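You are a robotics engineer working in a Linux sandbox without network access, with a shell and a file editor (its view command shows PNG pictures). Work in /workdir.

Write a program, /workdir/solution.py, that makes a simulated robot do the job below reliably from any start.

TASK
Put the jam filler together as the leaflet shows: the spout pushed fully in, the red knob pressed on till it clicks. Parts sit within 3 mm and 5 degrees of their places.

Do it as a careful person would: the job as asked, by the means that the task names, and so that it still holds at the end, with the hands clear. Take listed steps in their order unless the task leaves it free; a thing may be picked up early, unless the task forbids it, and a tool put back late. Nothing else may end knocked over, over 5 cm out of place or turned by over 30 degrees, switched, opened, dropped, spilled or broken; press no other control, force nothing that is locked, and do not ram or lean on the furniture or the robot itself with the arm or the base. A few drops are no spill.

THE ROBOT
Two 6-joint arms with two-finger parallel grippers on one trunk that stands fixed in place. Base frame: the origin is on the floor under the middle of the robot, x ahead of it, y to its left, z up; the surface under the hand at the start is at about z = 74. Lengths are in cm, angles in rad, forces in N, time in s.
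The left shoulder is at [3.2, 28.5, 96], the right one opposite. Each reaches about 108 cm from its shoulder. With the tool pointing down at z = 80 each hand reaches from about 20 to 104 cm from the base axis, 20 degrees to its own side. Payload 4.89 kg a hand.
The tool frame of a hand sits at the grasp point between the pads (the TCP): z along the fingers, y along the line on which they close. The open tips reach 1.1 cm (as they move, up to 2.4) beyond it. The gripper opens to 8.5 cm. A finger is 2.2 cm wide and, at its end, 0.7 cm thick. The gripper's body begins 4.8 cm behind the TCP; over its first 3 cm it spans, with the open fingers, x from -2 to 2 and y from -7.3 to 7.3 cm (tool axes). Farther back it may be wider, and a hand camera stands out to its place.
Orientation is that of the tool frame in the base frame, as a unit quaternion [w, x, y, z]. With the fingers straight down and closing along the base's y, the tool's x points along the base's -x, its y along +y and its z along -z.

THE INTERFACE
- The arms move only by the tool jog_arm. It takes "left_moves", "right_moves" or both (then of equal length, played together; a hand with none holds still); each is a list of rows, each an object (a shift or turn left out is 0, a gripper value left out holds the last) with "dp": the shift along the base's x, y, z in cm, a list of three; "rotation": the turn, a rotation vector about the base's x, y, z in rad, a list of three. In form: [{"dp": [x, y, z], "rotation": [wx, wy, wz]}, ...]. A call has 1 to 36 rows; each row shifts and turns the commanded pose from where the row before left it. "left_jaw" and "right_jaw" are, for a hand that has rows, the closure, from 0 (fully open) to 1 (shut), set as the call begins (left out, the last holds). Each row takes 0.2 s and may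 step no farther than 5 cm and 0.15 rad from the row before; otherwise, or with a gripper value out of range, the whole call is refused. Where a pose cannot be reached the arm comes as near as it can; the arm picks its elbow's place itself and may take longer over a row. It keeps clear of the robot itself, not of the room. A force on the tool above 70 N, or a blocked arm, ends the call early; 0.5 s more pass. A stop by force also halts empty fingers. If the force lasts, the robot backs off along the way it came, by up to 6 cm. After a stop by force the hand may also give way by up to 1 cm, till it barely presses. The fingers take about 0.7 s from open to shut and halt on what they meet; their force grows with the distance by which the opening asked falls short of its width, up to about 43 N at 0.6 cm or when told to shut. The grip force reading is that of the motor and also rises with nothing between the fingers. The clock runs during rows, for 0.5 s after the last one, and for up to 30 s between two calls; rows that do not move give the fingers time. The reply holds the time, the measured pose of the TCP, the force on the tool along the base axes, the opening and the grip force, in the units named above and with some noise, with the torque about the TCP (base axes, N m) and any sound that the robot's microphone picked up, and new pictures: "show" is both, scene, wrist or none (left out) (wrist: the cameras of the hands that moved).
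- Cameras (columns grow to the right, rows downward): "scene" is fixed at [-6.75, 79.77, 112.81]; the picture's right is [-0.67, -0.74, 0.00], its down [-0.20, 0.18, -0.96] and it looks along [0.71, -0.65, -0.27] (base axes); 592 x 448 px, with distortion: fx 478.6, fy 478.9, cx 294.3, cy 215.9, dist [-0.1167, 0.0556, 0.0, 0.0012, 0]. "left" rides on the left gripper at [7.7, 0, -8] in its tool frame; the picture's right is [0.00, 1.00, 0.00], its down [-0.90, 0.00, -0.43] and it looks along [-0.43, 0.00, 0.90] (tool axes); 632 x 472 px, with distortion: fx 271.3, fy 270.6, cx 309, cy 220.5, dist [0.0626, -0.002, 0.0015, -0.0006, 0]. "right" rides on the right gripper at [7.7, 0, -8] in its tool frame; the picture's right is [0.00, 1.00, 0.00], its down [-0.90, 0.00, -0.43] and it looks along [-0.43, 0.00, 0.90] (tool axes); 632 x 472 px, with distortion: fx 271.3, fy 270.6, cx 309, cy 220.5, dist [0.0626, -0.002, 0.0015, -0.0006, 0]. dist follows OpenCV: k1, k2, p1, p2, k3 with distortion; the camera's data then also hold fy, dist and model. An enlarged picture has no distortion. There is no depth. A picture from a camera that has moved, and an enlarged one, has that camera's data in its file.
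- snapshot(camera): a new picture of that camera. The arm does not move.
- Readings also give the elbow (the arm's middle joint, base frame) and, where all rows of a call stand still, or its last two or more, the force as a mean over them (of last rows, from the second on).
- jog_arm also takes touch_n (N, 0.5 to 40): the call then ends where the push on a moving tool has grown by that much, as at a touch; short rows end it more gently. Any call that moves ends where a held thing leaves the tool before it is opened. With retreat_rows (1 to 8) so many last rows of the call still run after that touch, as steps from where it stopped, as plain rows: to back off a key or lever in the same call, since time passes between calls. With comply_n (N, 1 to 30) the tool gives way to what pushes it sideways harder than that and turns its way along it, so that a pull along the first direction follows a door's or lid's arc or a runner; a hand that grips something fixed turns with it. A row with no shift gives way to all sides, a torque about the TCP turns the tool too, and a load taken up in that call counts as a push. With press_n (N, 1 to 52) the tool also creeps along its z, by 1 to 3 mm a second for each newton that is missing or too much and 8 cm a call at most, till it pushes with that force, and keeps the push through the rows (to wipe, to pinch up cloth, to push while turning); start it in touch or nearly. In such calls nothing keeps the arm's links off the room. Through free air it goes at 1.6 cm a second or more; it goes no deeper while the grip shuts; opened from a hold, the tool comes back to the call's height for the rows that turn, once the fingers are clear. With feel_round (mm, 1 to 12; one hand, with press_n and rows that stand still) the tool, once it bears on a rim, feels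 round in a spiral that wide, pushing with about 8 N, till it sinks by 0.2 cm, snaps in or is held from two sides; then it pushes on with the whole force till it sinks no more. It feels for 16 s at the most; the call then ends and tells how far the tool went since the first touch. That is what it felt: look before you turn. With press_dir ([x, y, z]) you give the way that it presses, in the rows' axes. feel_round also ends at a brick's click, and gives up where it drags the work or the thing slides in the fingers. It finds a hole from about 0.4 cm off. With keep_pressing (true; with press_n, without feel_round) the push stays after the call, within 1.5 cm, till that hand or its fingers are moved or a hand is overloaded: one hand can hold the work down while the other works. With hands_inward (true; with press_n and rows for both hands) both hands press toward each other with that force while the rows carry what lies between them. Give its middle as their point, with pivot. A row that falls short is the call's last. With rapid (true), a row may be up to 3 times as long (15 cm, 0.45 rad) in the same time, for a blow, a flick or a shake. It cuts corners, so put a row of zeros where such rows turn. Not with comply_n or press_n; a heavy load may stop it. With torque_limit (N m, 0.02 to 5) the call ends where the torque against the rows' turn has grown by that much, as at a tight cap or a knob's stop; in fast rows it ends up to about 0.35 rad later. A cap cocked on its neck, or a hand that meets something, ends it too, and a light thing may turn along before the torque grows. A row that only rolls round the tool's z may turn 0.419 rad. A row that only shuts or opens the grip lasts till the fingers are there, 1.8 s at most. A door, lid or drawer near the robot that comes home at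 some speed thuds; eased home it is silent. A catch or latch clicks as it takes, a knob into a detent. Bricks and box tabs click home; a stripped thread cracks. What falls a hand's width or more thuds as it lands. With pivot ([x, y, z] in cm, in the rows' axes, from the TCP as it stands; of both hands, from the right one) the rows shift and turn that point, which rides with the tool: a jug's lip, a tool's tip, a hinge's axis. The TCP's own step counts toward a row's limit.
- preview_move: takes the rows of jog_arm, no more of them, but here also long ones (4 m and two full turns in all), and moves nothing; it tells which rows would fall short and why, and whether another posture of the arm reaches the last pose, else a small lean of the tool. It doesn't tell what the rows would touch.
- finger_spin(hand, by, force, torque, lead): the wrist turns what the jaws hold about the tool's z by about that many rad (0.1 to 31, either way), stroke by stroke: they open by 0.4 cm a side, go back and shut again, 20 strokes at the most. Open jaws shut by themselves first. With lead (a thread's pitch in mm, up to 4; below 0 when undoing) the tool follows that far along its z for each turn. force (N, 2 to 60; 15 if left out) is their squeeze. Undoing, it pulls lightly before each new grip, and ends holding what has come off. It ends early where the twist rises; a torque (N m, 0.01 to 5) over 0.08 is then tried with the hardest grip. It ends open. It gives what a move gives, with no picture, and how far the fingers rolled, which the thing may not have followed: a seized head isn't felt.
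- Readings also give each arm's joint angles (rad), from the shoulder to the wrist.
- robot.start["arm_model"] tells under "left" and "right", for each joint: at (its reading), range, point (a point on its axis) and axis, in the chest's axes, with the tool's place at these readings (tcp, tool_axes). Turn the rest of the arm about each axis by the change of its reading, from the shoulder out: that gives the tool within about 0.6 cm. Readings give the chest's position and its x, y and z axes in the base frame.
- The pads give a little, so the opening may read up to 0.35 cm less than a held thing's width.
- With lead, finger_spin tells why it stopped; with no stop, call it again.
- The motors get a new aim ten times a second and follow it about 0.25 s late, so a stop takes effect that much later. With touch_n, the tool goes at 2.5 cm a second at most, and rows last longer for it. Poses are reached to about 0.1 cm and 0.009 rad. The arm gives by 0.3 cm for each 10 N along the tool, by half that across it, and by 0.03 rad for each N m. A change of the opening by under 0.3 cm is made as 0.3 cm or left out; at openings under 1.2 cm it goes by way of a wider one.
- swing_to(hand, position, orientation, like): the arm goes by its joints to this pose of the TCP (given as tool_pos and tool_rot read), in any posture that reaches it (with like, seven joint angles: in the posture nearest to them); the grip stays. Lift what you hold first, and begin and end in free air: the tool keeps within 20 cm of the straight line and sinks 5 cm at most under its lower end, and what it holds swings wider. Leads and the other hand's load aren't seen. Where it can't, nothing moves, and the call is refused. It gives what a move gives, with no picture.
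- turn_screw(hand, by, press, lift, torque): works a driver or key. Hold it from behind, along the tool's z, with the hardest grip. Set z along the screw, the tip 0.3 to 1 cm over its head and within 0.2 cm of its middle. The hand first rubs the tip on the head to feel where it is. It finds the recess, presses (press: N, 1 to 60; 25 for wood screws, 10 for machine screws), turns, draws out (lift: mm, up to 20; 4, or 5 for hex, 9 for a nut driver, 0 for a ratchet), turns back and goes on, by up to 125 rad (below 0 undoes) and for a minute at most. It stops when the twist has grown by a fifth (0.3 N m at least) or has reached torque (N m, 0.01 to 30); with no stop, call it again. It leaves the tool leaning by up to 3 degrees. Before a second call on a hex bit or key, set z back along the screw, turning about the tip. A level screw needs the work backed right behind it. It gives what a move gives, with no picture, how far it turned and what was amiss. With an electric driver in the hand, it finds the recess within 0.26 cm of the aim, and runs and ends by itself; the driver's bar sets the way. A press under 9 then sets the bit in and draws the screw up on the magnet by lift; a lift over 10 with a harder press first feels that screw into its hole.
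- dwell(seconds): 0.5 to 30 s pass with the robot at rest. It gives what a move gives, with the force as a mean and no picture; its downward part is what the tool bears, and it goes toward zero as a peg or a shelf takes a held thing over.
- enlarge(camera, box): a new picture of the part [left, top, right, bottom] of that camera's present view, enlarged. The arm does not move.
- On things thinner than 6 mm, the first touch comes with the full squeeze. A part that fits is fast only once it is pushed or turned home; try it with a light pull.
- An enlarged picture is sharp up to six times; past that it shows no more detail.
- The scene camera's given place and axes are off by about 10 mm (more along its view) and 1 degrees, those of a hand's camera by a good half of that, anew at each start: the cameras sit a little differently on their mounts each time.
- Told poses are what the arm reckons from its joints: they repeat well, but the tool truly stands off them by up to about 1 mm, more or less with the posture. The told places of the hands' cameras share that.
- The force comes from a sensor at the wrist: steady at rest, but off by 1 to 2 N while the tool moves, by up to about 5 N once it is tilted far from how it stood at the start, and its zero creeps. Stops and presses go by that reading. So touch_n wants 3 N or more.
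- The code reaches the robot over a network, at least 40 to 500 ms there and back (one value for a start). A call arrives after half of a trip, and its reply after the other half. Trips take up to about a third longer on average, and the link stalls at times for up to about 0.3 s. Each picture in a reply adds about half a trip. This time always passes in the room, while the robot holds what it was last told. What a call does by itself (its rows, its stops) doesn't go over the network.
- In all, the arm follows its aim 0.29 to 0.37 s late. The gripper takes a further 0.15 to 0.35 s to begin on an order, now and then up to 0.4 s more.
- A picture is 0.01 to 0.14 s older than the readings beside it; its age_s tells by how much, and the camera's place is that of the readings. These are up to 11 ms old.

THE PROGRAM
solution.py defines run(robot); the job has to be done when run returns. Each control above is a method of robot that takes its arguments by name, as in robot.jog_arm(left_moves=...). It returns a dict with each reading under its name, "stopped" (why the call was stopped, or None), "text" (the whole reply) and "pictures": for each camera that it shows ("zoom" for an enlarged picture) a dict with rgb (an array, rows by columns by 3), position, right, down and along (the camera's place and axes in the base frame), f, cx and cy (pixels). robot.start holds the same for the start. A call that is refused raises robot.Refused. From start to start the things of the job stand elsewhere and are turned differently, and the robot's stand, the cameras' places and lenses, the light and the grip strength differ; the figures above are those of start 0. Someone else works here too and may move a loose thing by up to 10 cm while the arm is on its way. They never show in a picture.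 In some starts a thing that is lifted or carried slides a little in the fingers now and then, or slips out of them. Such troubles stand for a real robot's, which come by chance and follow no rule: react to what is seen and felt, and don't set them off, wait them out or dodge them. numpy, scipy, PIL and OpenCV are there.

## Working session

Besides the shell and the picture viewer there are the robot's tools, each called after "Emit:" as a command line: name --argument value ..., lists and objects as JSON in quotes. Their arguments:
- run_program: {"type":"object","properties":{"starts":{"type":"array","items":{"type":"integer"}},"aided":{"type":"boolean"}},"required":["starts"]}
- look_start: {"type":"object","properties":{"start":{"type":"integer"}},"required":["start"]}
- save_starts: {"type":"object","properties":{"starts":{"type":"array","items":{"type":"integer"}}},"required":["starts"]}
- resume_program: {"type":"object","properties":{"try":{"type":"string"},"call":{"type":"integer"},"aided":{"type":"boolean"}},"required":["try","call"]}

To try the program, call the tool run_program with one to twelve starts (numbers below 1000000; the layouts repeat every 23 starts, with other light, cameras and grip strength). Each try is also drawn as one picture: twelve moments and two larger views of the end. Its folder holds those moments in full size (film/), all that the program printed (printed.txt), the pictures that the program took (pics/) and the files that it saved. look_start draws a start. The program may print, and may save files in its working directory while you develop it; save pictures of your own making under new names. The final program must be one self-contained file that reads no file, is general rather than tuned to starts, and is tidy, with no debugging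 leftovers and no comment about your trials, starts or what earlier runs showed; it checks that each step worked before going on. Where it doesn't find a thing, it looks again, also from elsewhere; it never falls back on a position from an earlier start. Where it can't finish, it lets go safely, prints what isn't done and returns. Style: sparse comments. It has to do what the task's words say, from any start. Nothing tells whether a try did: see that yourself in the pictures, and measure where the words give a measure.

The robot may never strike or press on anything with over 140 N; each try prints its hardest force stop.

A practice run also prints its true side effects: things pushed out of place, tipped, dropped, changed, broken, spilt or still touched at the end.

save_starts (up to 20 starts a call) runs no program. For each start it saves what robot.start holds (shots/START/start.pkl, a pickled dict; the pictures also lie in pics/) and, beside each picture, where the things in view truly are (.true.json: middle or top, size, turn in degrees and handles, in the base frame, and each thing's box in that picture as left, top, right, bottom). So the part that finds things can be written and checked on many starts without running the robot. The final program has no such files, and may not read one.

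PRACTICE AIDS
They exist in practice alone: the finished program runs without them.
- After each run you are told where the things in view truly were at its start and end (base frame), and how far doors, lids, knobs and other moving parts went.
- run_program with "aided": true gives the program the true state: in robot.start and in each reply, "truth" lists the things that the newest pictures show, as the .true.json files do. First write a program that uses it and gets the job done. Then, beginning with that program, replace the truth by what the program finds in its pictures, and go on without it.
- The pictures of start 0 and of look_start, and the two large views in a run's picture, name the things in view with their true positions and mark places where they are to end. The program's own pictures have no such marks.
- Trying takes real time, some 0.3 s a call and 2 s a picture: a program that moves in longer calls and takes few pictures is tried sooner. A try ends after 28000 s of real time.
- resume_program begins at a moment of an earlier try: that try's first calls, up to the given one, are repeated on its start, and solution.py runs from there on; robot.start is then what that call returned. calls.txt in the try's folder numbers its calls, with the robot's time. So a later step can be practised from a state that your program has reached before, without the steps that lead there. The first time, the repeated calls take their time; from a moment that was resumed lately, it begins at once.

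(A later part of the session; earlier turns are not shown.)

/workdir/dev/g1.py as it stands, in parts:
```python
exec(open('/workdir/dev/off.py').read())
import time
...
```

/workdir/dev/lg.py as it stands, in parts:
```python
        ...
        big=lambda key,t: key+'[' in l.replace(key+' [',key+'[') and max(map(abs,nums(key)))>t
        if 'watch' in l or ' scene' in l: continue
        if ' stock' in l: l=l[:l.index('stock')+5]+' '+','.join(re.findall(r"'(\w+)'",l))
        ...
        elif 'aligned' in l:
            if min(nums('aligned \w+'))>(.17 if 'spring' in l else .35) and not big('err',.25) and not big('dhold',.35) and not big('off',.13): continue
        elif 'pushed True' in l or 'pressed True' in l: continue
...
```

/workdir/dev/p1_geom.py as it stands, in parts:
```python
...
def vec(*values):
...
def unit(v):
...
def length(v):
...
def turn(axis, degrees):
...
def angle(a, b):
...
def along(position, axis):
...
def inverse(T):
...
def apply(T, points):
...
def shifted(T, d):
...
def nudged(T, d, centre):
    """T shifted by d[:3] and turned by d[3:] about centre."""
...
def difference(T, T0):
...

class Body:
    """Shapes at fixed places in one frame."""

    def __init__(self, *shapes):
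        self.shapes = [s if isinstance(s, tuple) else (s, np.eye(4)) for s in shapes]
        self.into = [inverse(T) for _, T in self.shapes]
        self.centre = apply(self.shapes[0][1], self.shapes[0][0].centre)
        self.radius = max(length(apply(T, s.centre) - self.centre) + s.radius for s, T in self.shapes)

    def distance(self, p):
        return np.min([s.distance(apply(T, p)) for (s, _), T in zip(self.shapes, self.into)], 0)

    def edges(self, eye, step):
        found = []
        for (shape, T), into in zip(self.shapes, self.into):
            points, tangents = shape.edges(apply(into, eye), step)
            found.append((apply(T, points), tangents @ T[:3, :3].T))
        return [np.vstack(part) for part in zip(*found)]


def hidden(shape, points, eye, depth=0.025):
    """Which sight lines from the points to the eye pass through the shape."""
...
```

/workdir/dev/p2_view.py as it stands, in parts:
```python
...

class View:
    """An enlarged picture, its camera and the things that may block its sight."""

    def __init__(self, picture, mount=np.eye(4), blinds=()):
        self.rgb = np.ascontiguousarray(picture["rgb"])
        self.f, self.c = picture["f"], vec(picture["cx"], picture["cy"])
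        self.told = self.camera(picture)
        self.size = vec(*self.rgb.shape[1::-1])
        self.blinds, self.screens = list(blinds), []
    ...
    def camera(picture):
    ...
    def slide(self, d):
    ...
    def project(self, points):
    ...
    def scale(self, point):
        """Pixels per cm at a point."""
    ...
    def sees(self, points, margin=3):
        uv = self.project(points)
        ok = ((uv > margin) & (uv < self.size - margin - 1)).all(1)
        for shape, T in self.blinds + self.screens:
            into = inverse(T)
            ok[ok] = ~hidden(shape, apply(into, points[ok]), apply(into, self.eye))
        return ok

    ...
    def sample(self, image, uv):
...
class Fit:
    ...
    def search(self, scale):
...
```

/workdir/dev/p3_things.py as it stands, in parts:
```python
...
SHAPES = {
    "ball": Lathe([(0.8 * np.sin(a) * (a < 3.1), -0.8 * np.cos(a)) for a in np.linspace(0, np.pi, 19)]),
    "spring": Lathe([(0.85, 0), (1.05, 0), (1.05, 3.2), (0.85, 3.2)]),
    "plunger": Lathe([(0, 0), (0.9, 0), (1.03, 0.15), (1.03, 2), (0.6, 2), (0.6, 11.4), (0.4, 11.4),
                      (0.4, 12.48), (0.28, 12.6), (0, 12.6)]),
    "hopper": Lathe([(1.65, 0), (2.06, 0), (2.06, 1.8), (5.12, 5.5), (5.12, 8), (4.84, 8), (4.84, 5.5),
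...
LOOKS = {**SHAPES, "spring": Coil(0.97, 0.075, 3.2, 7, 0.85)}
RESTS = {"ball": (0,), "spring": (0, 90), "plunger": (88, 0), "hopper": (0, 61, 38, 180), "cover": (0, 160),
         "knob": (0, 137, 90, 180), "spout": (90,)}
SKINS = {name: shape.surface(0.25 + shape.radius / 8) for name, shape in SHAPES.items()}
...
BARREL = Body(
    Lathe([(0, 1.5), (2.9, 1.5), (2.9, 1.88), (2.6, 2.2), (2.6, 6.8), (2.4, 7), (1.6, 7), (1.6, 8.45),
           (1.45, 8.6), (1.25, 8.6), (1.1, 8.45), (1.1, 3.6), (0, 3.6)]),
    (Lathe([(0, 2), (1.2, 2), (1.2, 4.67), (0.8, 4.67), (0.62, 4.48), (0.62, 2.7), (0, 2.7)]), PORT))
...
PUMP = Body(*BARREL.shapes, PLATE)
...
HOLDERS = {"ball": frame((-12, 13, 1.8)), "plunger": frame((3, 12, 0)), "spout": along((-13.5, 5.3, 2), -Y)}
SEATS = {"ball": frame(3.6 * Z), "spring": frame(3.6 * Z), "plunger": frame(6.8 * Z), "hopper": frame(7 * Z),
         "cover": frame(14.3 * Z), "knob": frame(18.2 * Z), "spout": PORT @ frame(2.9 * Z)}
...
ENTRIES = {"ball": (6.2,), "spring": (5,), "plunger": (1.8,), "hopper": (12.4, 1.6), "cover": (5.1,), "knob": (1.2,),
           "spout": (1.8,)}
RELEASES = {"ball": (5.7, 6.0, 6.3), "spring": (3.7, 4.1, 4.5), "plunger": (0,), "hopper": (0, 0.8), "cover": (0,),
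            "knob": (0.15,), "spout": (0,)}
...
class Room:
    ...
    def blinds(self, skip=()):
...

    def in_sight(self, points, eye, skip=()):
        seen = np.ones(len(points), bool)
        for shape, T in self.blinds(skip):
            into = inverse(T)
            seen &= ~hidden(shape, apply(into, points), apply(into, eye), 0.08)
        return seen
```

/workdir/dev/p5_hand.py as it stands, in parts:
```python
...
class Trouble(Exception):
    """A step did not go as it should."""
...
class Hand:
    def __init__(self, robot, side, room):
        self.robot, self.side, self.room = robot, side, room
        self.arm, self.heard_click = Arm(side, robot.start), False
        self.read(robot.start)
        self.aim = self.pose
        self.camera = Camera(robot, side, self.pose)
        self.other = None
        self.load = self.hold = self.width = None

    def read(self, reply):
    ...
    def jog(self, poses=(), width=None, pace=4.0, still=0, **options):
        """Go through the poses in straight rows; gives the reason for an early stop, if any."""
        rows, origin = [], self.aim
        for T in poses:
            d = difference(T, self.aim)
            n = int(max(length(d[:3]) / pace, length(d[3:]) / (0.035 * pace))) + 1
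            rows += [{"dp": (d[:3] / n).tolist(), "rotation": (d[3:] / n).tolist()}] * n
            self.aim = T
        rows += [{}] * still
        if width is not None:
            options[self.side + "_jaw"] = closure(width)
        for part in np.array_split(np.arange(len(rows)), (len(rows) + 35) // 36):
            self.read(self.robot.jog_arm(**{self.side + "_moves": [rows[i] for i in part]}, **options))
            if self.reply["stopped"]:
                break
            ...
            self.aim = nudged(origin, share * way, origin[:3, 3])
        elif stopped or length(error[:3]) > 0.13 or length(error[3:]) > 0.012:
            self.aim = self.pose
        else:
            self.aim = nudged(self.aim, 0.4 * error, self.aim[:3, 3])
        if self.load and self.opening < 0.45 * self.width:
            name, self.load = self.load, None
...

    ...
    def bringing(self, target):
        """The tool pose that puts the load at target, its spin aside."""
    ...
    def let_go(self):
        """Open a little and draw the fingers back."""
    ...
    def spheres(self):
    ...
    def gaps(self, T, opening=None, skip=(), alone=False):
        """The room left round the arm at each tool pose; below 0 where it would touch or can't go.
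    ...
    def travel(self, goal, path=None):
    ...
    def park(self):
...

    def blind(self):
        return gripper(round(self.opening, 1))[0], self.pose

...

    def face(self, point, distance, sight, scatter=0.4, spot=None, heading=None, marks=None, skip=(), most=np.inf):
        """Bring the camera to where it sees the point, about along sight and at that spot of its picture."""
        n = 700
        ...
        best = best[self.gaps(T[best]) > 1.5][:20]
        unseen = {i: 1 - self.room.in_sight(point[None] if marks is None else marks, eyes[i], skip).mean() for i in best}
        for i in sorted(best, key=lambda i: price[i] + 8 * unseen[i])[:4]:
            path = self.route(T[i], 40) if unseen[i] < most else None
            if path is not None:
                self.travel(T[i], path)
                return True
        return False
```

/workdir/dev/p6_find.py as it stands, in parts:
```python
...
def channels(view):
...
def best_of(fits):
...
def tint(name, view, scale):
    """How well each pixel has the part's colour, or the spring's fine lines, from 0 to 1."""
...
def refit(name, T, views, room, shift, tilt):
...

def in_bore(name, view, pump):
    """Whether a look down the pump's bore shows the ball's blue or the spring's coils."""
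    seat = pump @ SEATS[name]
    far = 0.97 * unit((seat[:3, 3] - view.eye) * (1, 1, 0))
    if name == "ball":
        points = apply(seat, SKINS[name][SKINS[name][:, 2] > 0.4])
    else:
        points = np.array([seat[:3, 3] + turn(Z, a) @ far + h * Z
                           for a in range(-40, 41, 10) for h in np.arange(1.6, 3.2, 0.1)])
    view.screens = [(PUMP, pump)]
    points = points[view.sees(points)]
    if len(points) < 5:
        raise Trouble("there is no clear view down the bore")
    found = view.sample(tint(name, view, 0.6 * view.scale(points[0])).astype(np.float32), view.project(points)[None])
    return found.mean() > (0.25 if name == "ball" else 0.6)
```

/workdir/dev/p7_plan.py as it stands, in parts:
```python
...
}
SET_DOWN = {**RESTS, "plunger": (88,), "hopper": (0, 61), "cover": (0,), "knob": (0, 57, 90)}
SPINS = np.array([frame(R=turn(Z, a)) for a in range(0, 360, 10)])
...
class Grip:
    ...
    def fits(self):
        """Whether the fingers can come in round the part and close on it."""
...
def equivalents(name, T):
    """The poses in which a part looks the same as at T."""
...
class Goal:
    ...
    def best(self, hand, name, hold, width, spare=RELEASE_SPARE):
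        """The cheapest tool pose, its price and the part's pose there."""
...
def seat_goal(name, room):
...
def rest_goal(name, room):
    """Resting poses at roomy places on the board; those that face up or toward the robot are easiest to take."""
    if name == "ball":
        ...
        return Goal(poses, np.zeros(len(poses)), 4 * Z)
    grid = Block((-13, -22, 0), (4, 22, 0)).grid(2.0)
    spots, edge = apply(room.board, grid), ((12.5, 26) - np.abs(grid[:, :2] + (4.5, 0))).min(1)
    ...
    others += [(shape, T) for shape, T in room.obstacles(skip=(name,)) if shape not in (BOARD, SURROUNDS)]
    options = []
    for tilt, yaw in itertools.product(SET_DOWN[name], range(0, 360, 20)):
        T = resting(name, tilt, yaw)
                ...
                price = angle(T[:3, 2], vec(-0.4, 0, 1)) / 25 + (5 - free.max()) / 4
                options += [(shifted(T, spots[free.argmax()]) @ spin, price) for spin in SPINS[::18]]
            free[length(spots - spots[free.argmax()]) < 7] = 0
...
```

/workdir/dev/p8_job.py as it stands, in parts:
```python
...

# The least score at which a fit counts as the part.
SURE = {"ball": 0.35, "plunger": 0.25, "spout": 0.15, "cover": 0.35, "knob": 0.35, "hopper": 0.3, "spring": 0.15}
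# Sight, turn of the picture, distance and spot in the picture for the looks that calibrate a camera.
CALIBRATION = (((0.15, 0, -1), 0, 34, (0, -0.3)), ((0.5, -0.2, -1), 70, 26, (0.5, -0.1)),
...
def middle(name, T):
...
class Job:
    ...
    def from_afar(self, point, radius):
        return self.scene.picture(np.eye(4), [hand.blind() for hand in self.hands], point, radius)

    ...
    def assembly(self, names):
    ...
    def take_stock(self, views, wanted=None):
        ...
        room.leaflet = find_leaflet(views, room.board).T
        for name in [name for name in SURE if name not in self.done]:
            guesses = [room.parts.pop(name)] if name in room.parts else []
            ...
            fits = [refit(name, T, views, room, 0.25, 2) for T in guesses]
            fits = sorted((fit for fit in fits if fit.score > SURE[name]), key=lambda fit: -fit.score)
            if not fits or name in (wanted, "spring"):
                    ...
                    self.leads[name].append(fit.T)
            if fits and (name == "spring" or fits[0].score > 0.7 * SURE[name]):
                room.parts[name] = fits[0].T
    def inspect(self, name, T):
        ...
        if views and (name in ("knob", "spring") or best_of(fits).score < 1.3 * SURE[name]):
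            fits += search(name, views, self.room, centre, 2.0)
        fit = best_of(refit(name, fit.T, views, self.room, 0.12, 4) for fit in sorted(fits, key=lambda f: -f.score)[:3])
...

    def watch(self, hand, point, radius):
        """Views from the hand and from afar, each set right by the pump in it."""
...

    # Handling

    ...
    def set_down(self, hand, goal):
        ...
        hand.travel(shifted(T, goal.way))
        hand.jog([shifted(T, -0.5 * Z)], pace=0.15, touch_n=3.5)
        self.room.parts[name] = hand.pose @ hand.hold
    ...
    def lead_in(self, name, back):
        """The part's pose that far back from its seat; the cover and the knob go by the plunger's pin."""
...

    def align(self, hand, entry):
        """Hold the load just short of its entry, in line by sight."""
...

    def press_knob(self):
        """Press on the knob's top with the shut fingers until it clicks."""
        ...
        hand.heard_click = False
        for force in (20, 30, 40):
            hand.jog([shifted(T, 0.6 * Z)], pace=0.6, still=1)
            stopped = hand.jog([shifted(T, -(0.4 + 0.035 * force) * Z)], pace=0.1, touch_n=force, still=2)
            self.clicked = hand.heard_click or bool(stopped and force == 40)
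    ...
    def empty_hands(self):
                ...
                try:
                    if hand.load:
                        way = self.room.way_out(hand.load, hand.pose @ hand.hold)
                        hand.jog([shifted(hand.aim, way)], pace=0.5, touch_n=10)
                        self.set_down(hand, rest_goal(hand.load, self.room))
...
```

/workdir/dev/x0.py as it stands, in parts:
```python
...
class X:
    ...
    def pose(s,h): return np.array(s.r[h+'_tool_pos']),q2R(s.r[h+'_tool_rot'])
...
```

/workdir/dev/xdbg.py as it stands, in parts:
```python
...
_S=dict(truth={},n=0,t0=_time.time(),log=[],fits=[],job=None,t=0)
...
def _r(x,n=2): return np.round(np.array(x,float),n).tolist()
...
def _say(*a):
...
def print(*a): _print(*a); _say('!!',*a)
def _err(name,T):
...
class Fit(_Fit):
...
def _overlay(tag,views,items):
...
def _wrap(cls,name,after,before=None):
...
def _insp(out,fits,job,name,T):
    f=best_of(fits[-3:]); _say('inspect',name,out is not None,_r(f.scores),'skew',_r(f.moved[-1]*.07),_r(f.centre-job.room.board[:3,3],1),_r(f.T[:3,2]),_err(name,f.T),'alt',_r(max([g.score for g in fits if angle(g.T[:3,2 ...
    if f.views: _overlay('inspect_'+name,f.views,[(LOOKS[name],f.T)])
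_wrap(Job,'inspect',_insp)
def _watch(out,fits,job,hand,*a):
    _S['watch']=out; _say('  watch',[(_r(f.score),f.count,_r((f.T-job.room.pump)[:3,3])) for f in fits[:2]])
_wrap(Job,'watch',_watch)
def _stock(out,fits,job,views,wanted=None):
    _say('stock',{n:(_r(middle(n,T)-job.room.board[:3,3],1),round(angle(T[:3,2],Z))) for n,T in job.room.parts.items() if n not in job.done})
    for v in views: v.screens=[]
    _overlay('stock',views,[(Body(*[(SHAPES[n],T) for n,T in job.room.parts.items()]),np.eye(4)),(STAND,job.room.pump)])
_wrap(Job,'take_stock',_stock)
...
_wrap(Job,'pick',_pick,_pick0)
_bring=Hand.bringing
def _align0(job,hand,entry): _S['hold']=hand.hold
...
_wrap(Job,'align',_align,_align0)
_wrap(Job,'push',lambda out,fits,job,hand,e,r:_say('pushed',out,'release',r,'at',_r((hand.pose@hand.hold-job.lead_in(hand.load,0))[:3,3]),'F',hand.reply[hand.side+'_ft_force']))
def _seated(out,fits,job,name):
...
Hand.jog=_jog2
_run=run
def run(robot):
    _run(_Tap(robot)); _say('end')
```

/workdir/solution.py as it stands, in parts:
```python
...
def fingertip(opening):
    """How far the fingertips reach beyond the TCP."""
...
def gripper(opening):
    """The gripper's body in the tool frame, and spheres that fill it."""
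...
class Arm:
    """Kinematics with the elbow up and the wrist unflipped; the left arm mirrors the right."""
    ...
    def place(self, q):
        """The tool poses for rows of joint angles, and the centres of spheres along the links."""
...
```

```bash
cd /workdir/dev; df -h /workdir | tail -1; du -sh ../runs
cat > ed.py <<'E'
def sub(f,a,b,n=1):
    s=open(f).read(); assert s.count(a)>=1,(f,a); assert n is None or s.count(a)==n,(f,a,s.count(a)); open(f,'w').write(s.replace(a,b))
def between(f,a,b,new):
    s=open(f).read(); i=s.index(a); j=s.index(b,i) if b else len(s); open(f,'w').write(s[:i]+new+s[j:])
E
python3 - <<'E'
from ed import *
sub('p1_geom.py','class Body:','''class Beads:
    """A chain of spheres."""

    def __init__(self, centres, radii):
        self.centres, self.radii = centres, radii
        self.centre = centres.mean(0)
        self.radius = (length(centres - self.centre) + radii).max()

    def distance(self, p):
        return (length(p[..., None, :] - self.centres) - self.radii).min(-1)


class Body:''')
between('p3_things.py','''
    def in_sight(''',None,'')
sub('p2_view.py','class View:','''def in_sight(points, eye, blinds, depth=0.025):
    seen = np.ones(len(points), bool)
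    for shape, T in blinds:
        into = inverse(T)
        seen[seen] = ~hidden(shape, apply(into, points[seen]), apply(into, eye), depth)
    return seen


class View:''')
between('p2_view.py','        for shape, T in self.blinds + self.screens:','        return ok','''        ok[ok] = in_sight(points[ok], self.eye, self.blinds + self.screens)
''')
f='p5_hand.py'
sub(f,'        self.other = None\n','        self.other = self.facing = None\n')
sub(f,'        rows, origin = [], self.aim\n','        rows, origin, self.facing = [], self.aim, None\n')
between(f,'        elif stopped or length(error[:3]) > 0.13','        if self.load and self.opening','''        elif not stopped and length(error[:3]) < 0.13 and length(error[3:]) < 0.012:
            self.aim = nudged(self.aim, 0.4 * error, self.aim[:3, 3])
        elif stopped or "touch_n" not in options:
            self.aim = self.pose
''')
between(f,'    def blind(self):','    def face(','''    def blinds(self):
        """The gripper, and the arm behind it."""
        centres, radii = self.spheres()
        behind = apply(inverse(self.pose), centres)[:, 2] < -9
        behind[:len(Arm.RADII)] = True
        return [(gripper(round(self.opening, 1))[0], self.pose), (Beads(centres[behind], radii[behind]), np.eye(4))]

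    def picture(self, point=None, radius=None):
        return self.camera.picture(self.pose, self.blinds()[:1] + self.other.blinds(), point, radius)

''')
between(f,'        unseen = {i:','        for i in sorted(best','''        marks, blinds = point[None] if marks is None else marks, self.room.blinds(skip) + self.other.blinds()
        unseen = {i: 1 - in_sight(marks, eyes[i], blinds, 0.08).mean() for i in best}
''')
sub(f,'''                self.travel(T[i], path)
                return True''','''                self.travel(T[i], path)
                self.facing = point
                return True''')
between('p6_find.py','def in_bore(',None,'''def in_bore(name, view, pump):
    """Whether a look down the pump's bore shows the ball, dark against the wall, or the spring's coils."""
    seat, view.screens = pump @ SEATS[name], [(PUMP, pump)]
    far = 0.97 * unit((seat[:3, 3] - view.eye) * (1, 1, 0))
    wall = np.array([seat[:3, 3] + turn(Z, a) @ far + h * Z for a in range(-40, 41, 10) for h in np.arange(1.6, 3.2, 0.1)])

    def typical(image, points):
        points = points[view.sees(points)]
        if len(points) < 5:
            raise Trouble("there is no clear view down the bore")
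        return np.median(view.sample(image.astype(np.float32), view.project(points)[None]))

    if name == "spring":
        return typical(tint(name, view, 0.6 * view.scale(wall[0])), wall) > 0.6
    red = channels(view)[0]
    return typical(red, apply(seat, SKINS[name][SKINS[name][:, 2] > 0.4])) < 0.55 * typical(red, wall - Z)
''')
f='p7_plan.py'
sub(f,'SET_DOWN = {**RESTS, "plunger": (88,), "hopper": (0, 61), "cover": (0,), "knob": (0, 57, 90)}','SET_DOWN = {"ball": (), "spring": (0, 90), "plunger": (), "hopper": (0, 61), "cover": (0,), "knob": (0, 57, 90),\n            "spout": (90,)}')
between(f,'    """Resting poses at roomy','    grid = Block','''    """The part's holder, and poses just over roomy places on the board; best those that face up or the robot."""
    options = [(T, 0.0) for T in equivalents(name, room.board @ HOLDERS[name])] if name in HOLDERS else []
''')
sub(f,'''    options = []
    for tilt, yaw''','''    for tilt, yaw''')
sub(f,"options += [(shifted(T, spots[free.argmax()]) @ spin, price)","options += [(shifted(T, spots[free.argmax()] + 0.25 * Z) @ spin, price)")

f='p8_job.py'
between(f,'# The least score at which','# Sight, turn','''# The least scores at which a fit counts as the part: in a wide view, and close up.
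LIKELY = {"ball": 0.35, "plunger": 0.25, "spout": 0.15, "cover": 0.35, "knob": 0.35, "hopper": 0.3, "spring": 0.15}
SURE = {"ball": 0.42, "plunger": 0.4, "spout": 0.34, "cover": 0.45, "knob": 0.35, "hopper": 0.32, "spring": 0.15}
''')
sub(f,'[hand.blind() for hand in self.hands]','self.left.blinds() + self.right.blinds()')
sub(f,'for name in SURE if name not in self.done','for name in LIKELY if name not in self.done')
sub(f,'if fit.score > SURE[name]), key','if fit.score > LIKELY[name]), key')
sub(f,'fits[0].score > 0.7 * SURE[name]','fits[0].score > 0.7 * LIKELY[name]')
sub(f,'search(name, views, self.room, centre, 2.0)','search(name, views, self.room, centre, 2.0, count=12)')
between(f,'    def watch(','    # Handling','''    def second_view(self, hand, name, T, point, radius):
        """A view of a part from afar or, where that is blocked, from the other hand."""
        other, marks = hand.other, apply(T, SKINS[name][::8])
        if other.facing is None or length(other.facing - point) > 3:
            eye = (self.scene.lens @ self.scene.mount)[:3, 3]
            seen = in_sight(marks, eye, self.room.blinds(skip=(name,)) + hand.blinds() + other.blinds(), 0.08)
            sight = other.arm.mirror * (0.4, 1, -0.7)
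            if seen.mean() > 0.35 or not other.face(point, 30, sight, 0.6, marks=marks, skip=(name,), most=0.65):
                return self.from_afar(point, radius)
        return other.picture(point, radius)

    def register(self, hand, views):
        """Set each view right by the pump in it."""
        room = self.room
        body = Body(*BARREL.shapes, *self.assembly(("hopper", "cover")))
        load = [(SHAPES[hand.load], hand.pose @ hand.hold)] if hand.load not in (None, "spring") else []
        found = missed = False
        for view in views:
            view.screens = room.blinds(skip=("pump", *{"hopper", "cover"} & set(self.done))) + load
            across = np.vstack([along(view.eye, apply(room.pump, 8 * Z) - view.eye)[:3, :2], np.zeros((3, 2))])
            fit = Fit(body, room.pump, [view], 0.25 * across, points=450)
            if fit.count > 30 and fit.score > 0.35:
                view.slide((room.pump - fit.T)[:3, 3])
                found = True
            missed |= fit.count > 80 and fit.score < 0.25
        if missed and not found:
            raise PumpMoved("the pump is not where it was")
        return views

    def seated(self, name):
        """Whether a look shows the part in its place."""
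        room, seat = self.room, self.room.pump @ SEATS[name]
        hand = min(self.hands, key=lambda hand: length(hand.pose[:3, 3] - seat[:3, 3]))
        hand.other.park()
        if name in ("ball", "spring"):
            mouth = apply(room.pump, 8.6 * Z)
            hand.face(mouth, 19, vec(0.17, 0, -1), 0.03, skip=("pump",))
            if not in_bore(name, *self.register(hand, [hand.picture(mouth, 3.5)]), room.pump):
                return False
            room.parts[name] = seat
            return True
        centre = middle(name, seat)
        point = centre - 2 * Z * (name != "spout")
        hand.face(centre, 24, hand.arm.mirror * (0.5, 0.5, -1), skip=(name, "pump"))
        views = self.register(hand, [hand.picture(point, 8), self.second_view(hand, name, seat, point, 8)])
        fit = best_of(refit(name, seat, views, room, *leeway) for leeway in ((0.12, 1.5), (0.3, 3), (0.8, 6)))
        if fit.score < SURE[name]:
            return False
        room.parts[name], off = fit.T, fit.centre - centre
        return length(off) < 0.3 and off @ seat[:3, 2] < 0.22 and angle(fit.T[:3, 2], seat[:3, 2]) < 5

''')
sub(f,'hand.jog([shifted(T, -0.5 * Z)], pace=0.15, touch_n=3.5)','hand.jog([shifted(T, -0.7 * Z)], pace=0.15, touch_n=4, still=2)')
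between(f,'    def align(','    def press_knob(','''    def sight_load(self, hand, entry, closely):
        """See how the load lies in the fingers; it may have slid, or swung about the line between the pads."""
        name, room, held = hand.load, self.room, hand.pose @ hand.hold
        point, radius = self.lead_in(name, entry + 1)[:3, 3], max(4, SHAPES[name].radius)
        second = self.second_view(hand, name, held, point, radius) if closely else self.from_afar(point, radius)
        views = self.register(hand, [hand.picture(point, radius), second])
        fit = best_of(refit(name, held, views, room, *leeway) for leeway in ((0.1, 1), (0.3, 3)))
        if fit.score < 1.3 * SURE[name]:
            pads = apply(hand.pose, (fingertip(hand.width) - 0.8) * Z)
            seeds = (nudged(held, np.r_[0, 0, 0, a * hand.pose[:3, 1]], pads) for a in np.arange(-4, 5) * 0.2)
            other = best_of(refit(name, T, views, room, 0.6, 5) for T in seeds)
            fit = other if other.score > 1.15 * fit.score else fit
        if fit.score < 0.8 * SURE[name]:
            raise Trouble(f"the {name} can't be made out in the fingers")
        hand.hold = inverse(hand.pose) @ fit.T
        if name in ("cover", "knob") and closely:
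            room.parts[name] = fit.T
            plunger = refit("plunger", room.parts["plunger"], views, room, 0.06, 0.6)
            del room.parts[name]
            if plunger.score > 0.8 * SURE["plunger"]:
                room.parts["plunger"] = plunger.T

    def bring(self, hand):
        """Carry the load to where it can go straight in."""
        name = hand.load
        goal = seat_goal(name, self.room)
        for _ in range(3):
            hold = hand.hold
            T, price, _ = goal.best(hand, name, hold, hand.width)
            if price == np.inf:
                break
            hand.travel(shifted(T, goal.way))
            self.sight_load(hand, ENTRIES[name][0], False)
            if angle(hold[:3, 2], hand.hold[:3, 2]) < 6 and length((hold - hand.hold)[:3, 3]) < 1:
                hand.jog([hand.bringing(self.lead_in(name, entry + 0.8)) for entry in ENTRIES[name]],
                         pace=0.5, still=2, touch_n=6)
                return
        raise Trouble(f"no way to bring the {name} in")

    def align(self, hand, entry):
        """Hold the load just short of its entry, in line by sight."""
        for _ in range(4):
            self.sight_load(hand, entry, True)
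            goal = hand.bringing(self.lead_in(hand.load, entry + 0.8))
            change = difference(goal, hand.pose)
            if length(change[3:]) > 0.2:
                break
            hand.jog([goal], pace=0.5, still=2, touch_n=6)
            if length(change[:3]) < 0.5 and length(change[3:]) < 0.05:
                return
        raise Trouble(f"the {hand.load} won't come into line")

    def push(self, hand, entry, release):
        """Slide the load in from its entry, feeling round where it catches; whether it went far enough."""
        name = hand.load
        seat = self.lead_in(name, 0)

        def short_by():
            return (hand.pose @ hand.hold - seat)[:3, 3] @ seat[:3, 2] - RELEASES[name][-1]

        beyond = 0 if release > 0.5 else 0.35 if name == "spout" else 0.25
        stops = [back for back in (entry + 0.3, entry - 1.5) if back > release + 0.5] + [release - beyond]
        stopped = hand.jog([hand.bringing(self.lead_in(name, back)) for back in stops], pace=0.15, touch_n=6, still=3)
        if stopped and short_by() > 0.2:
            hand.jog(still=3, press_n=7, feel_round=3, press_dir=(-seat[:3, 2]).tolist())
        return short_by() < 0.25

    def insert(self, hand):
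        name, entry = hand.load, ENTRIES[hand.load][-1]
        self.bring(hand)
        hand.heard_click = False
        for _ in range(3):
            self.align(hand, entry)
            ends = np.array([hand.bringing(self.lead_in(name, back)) for back in RELEASES[name]])
            free = np.flatnonzero(hand.gaps(ends, skip=(name,), alone=True) > -0.1)
            if not len(free):
                raise Trouble(f"the {name} has slid too far in the fingers")
            if self.push(hand, entry, RELEASES[name][free[0]]):
                self.room.parts[name] = self.lead_in(name, 0)
                hand.let_go()
                self.clicked = hand.heard_click
                return
            hand.jog([hand.bringing(self.lead_in(name, entry + 1.0))], pace=0.5, still=2)
        raise Trouble(f"the {name} does not go in")

''')
sub(f,'-(0.4 + 0.035 * force) * Z','-(0.3 + 0.065 * force) * Z')
sub(f,'for force in (20, 30, 40):','for force in (22, 30, 40):')
sub(f,'''                    if hand.load:
                        way =''','''                    if hand.load:
                        hand.other.park()
                        way =''')
sub('p3_things.py','"spring": (3.7, 4.1, 4.5)','"spring": (3.8, 4.1, 4.4)')
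sub('p3_things.py','"hopper": (0, 0.8)','"hopper": (0, 0.4, 0.8)')

f='xdbg.py'
between(f,'def _watch(','def _stock(','''def _watch(out,fits,job,hand,*a):
    _S['watch']=out; _say('  watch',[(_r(f.score),f.count,_r((f.T-job.room.pump)[:3,3])) for f in fits[:2]],'other' if hand.other.facing is not None else '')
_wrap(Job,'register',_watch,lambda job,hand,views:_S.update(watch=views))
def _dump(tag,job,views,**k):
    r=job.room; _pickle.dump(dict(views=[(cv2.imencode('.png',v.rgb)[1],v.f,v.c,v.T) for v in views],hands=[(h.pose,h.opening) for h in job.hands],board=r.board,pump=r.pump,leaflet=r.leaflet,parts=r.parts,truth=_S['truth'],**k),open(f"d{_S['n']:03d}_{tag}.pkl",'wb'))
''')
sub(f,"    if f.views: _overlay('inspect_'+name,f.views,[(LOOKS[name],f.T)])","""    if f.views: _overlay('inspect_'+name,f.views,[(LOOKS[name],f.T)])
    if f.views and (name in('knob','spring') or out is None or f.score<.45): _dump('inspect_'+name,job,f.views,T=T,fit=f.T)""")
sub(f,"""    for v in views: v.screens=[]
    _overlay('stock'""","""    _say('  likely',{n:_r(max([f.score for f in fits if f.shape is LOOKS[n] and length(f.centre-middle(n,T))<.01],default=0)) for n,T in job.room.parts.items() if n not in job.done})
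    for v in views: v.screens=[]
    _overlay('stock'""")
between(f,'_bring=Hand.bringing',"_wrap(Job,'push'",'''def _sight0(job,hand,*a): _S['hold']=hand.hold
def _sight(out,fits,job,hand,entry,closely):
    name=hand.load; f=min((f for f in fits if f.shape is LOOKS[name]),key=lambda f:np.abs(f.T-hand.pose@hand.hold).sum()); d=difference(hand.hold,_S['hold'])
    _say('aligned',name,_r(f.scores),'dhold',_r(d[:3]),_r(angle(hand.hold[:3,2],_S['hold'][:3,2]),1),_err(name,f.T),'close' if closely else 'far')
    _overlay('align_'+name,f.views,[(LOOKS[name],f.T),(BARREL,job.room.pump)])
_wrap(Job,'sight_load',_sight,_sight0)
''')
sub(f,"hand.reply[hand.side+'_ft_force']))","hand.reply[hand.side+'_ft_force']),lambda job,hand,e,r:_say('  ready off',_r((hand.pose@hand.hold-job.lead_in(hand.load,e+.8))[:3,3])))")
sub(f,"_run=run\n","""class Trouble(Trouble):
    def __init__(s,*a):
        Exception.__init__(s,*a)
        if _S['fits'] and _S['fits'][-1].views: f=_S['fits'][-1]; _overlay('trouble',f.views,[(f.shape,f.T)]); _say('  last fit',_r(f.scores))
class PumpMoved(Trouble): pass
_run=run
""")
sub('lg.py',"if 'watch' in l or ' scene' in l: continue","if 'watch' in l or ' scene' in l or 'likely' in l or ('ready' in l and not big('off',.13)): continue")
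sub('lg.py',"and not big('dhold',.35) and not big('off',.13)","and not big('dhold',.35)")
E
cat > b2.py <<'E'
exec(open('/workdir/dev/off.py').read())
def mk(rgb,f,c,T):
    return View(dict(rgb=rgb,f=f,cx=c[0],cy=c[1],position=T[:3,3],right=T[:3,0],down=T[:3,1],along=T[:3,2]))
import inspect
src=open('/workdir/dev/p6_find.py').read(); src=src[src.index('def in_bore'):].replace('> 0.6','').replace('< 0.55 *','/'); exec(src)
for p in sorted(glob.glob('/workdir/runs/*/bore_*.pkl')):
    if len(sys.argv)>1 and p[14:17]<sys.argv[1]: continue
    rgb,f,c,T,pump=pickle.load(open(p,'rb')); v=mk(rgb,f,c,T)
    print(p[23:-4].replace('/bore',''),'%.2f %.2f'%(in_bore('ball',v,pump),in_bore('spring',v,pump)),end='; ')
E
python3 b2.py; ./build.sh xdbg.py; grep -n "in_sight\|\.blind()" ../solution.py | cut -c1-120
```

```text
/dev/vda        252G  2.8G   79G   4% /
1.2G	../runs
0_ball_66 0.15 0.00; 0_spring_171 0.38 1.00; 116_ball_66 0.14 0.00; 116_spring_92 0.32 1.00; 117_ball_66 0.19 0.00; 117_spring_92 0.40 1.00; 118_ball_66 0.14 0.00; 118_ball_69 0.15 0.00; 125_ball_66 0.23 0.00; 125_spring_117 0.35 1.00; 125_spring_76 0.23 0.00; 127_ball_66 0.22 0.00; 127_spring_92 0.44 1.00; 130_ball_66 0.12 0.00; 130_ball_69 0.12 0.00; 130_spring_108 0.34 1.00; 131_ball_66 0.11 0.00; 131_ball_69 0.11 0.00; 135_ball_68 0.22 0.00; 135_spring_94 0.50 1.00; 271:def in_sight(points, eye, blinds, depth=0.025):
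326:        ok[ok] = in_sight(points[ok], self.eye, self.blinds + self.screens)
933:        unseen = {i: 1 - in_sight(marks, eyes[i], blinds, 0.08).mean() for i in best}
1426:            seen = in_sight(marks, eye, self.room.blinds(skip=(name,)) + hand.blinds() + other.blinds(), 0.08)
```

```bash
cd /workdir; ls; ls dev; wc -l dev/p*.py dev/xdbg.py solution.py; cat dev/build.sh; ls runs | tail -20
```

```text
__pycache__
dev
pics
runs
shots
solution.py
start0
b1.py
b2.py
ba.py
build.sh
c1.py
ed.py
g1.py
g2.py
g3.py
lg.py
m1.py
m2.pkl
m2.py
m3.pkl
m3.py
m4.py
m5.py
m6.pkl
m6.py
m7.py
m8.py
m9.py
mont.py
off.py
p1_geom.py
p2_view.py
p3_things.py
p4_robot.py
p5_hand.py
p6_find.py
p7_plan.py
p8_job.py
s1.py
s2.py
s3.py
s4.py
sc.py
t1.py
tab.py
x0.py
x1.py
x2.py
x3.py
x4.py
x5.py
x6.py
x7.py
x8.py
x9.py
xdata.py
xdbg.py
   266 dev/p1_geom.py
   242 dev/p2_view.py
   108 dev/p3_things.py
   109 dev/p4_robot.py
   215 dev/p5_hand.py
   192 dev/p6_find.py
   129 dev/p7_plan.py
   446 dev/p8_job.py
   104 dev/xdbg.py
  1811 solution.py
  3622 total
#!/bin/sh
cd /workdir/dev; cat p[0-9]_*.py "$@" > ../solution.py; python3 -m py_compile ../solution.py
018_start57
018_start58
018_start59
018_start60
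018_start61
018_start62
018_start63
018_start65
018_start66
018_start68
019_start0
020_start0
021_start116
021_start117
021_start118
021_start125
021_start127
021_start130
021_start131
021_start135
```

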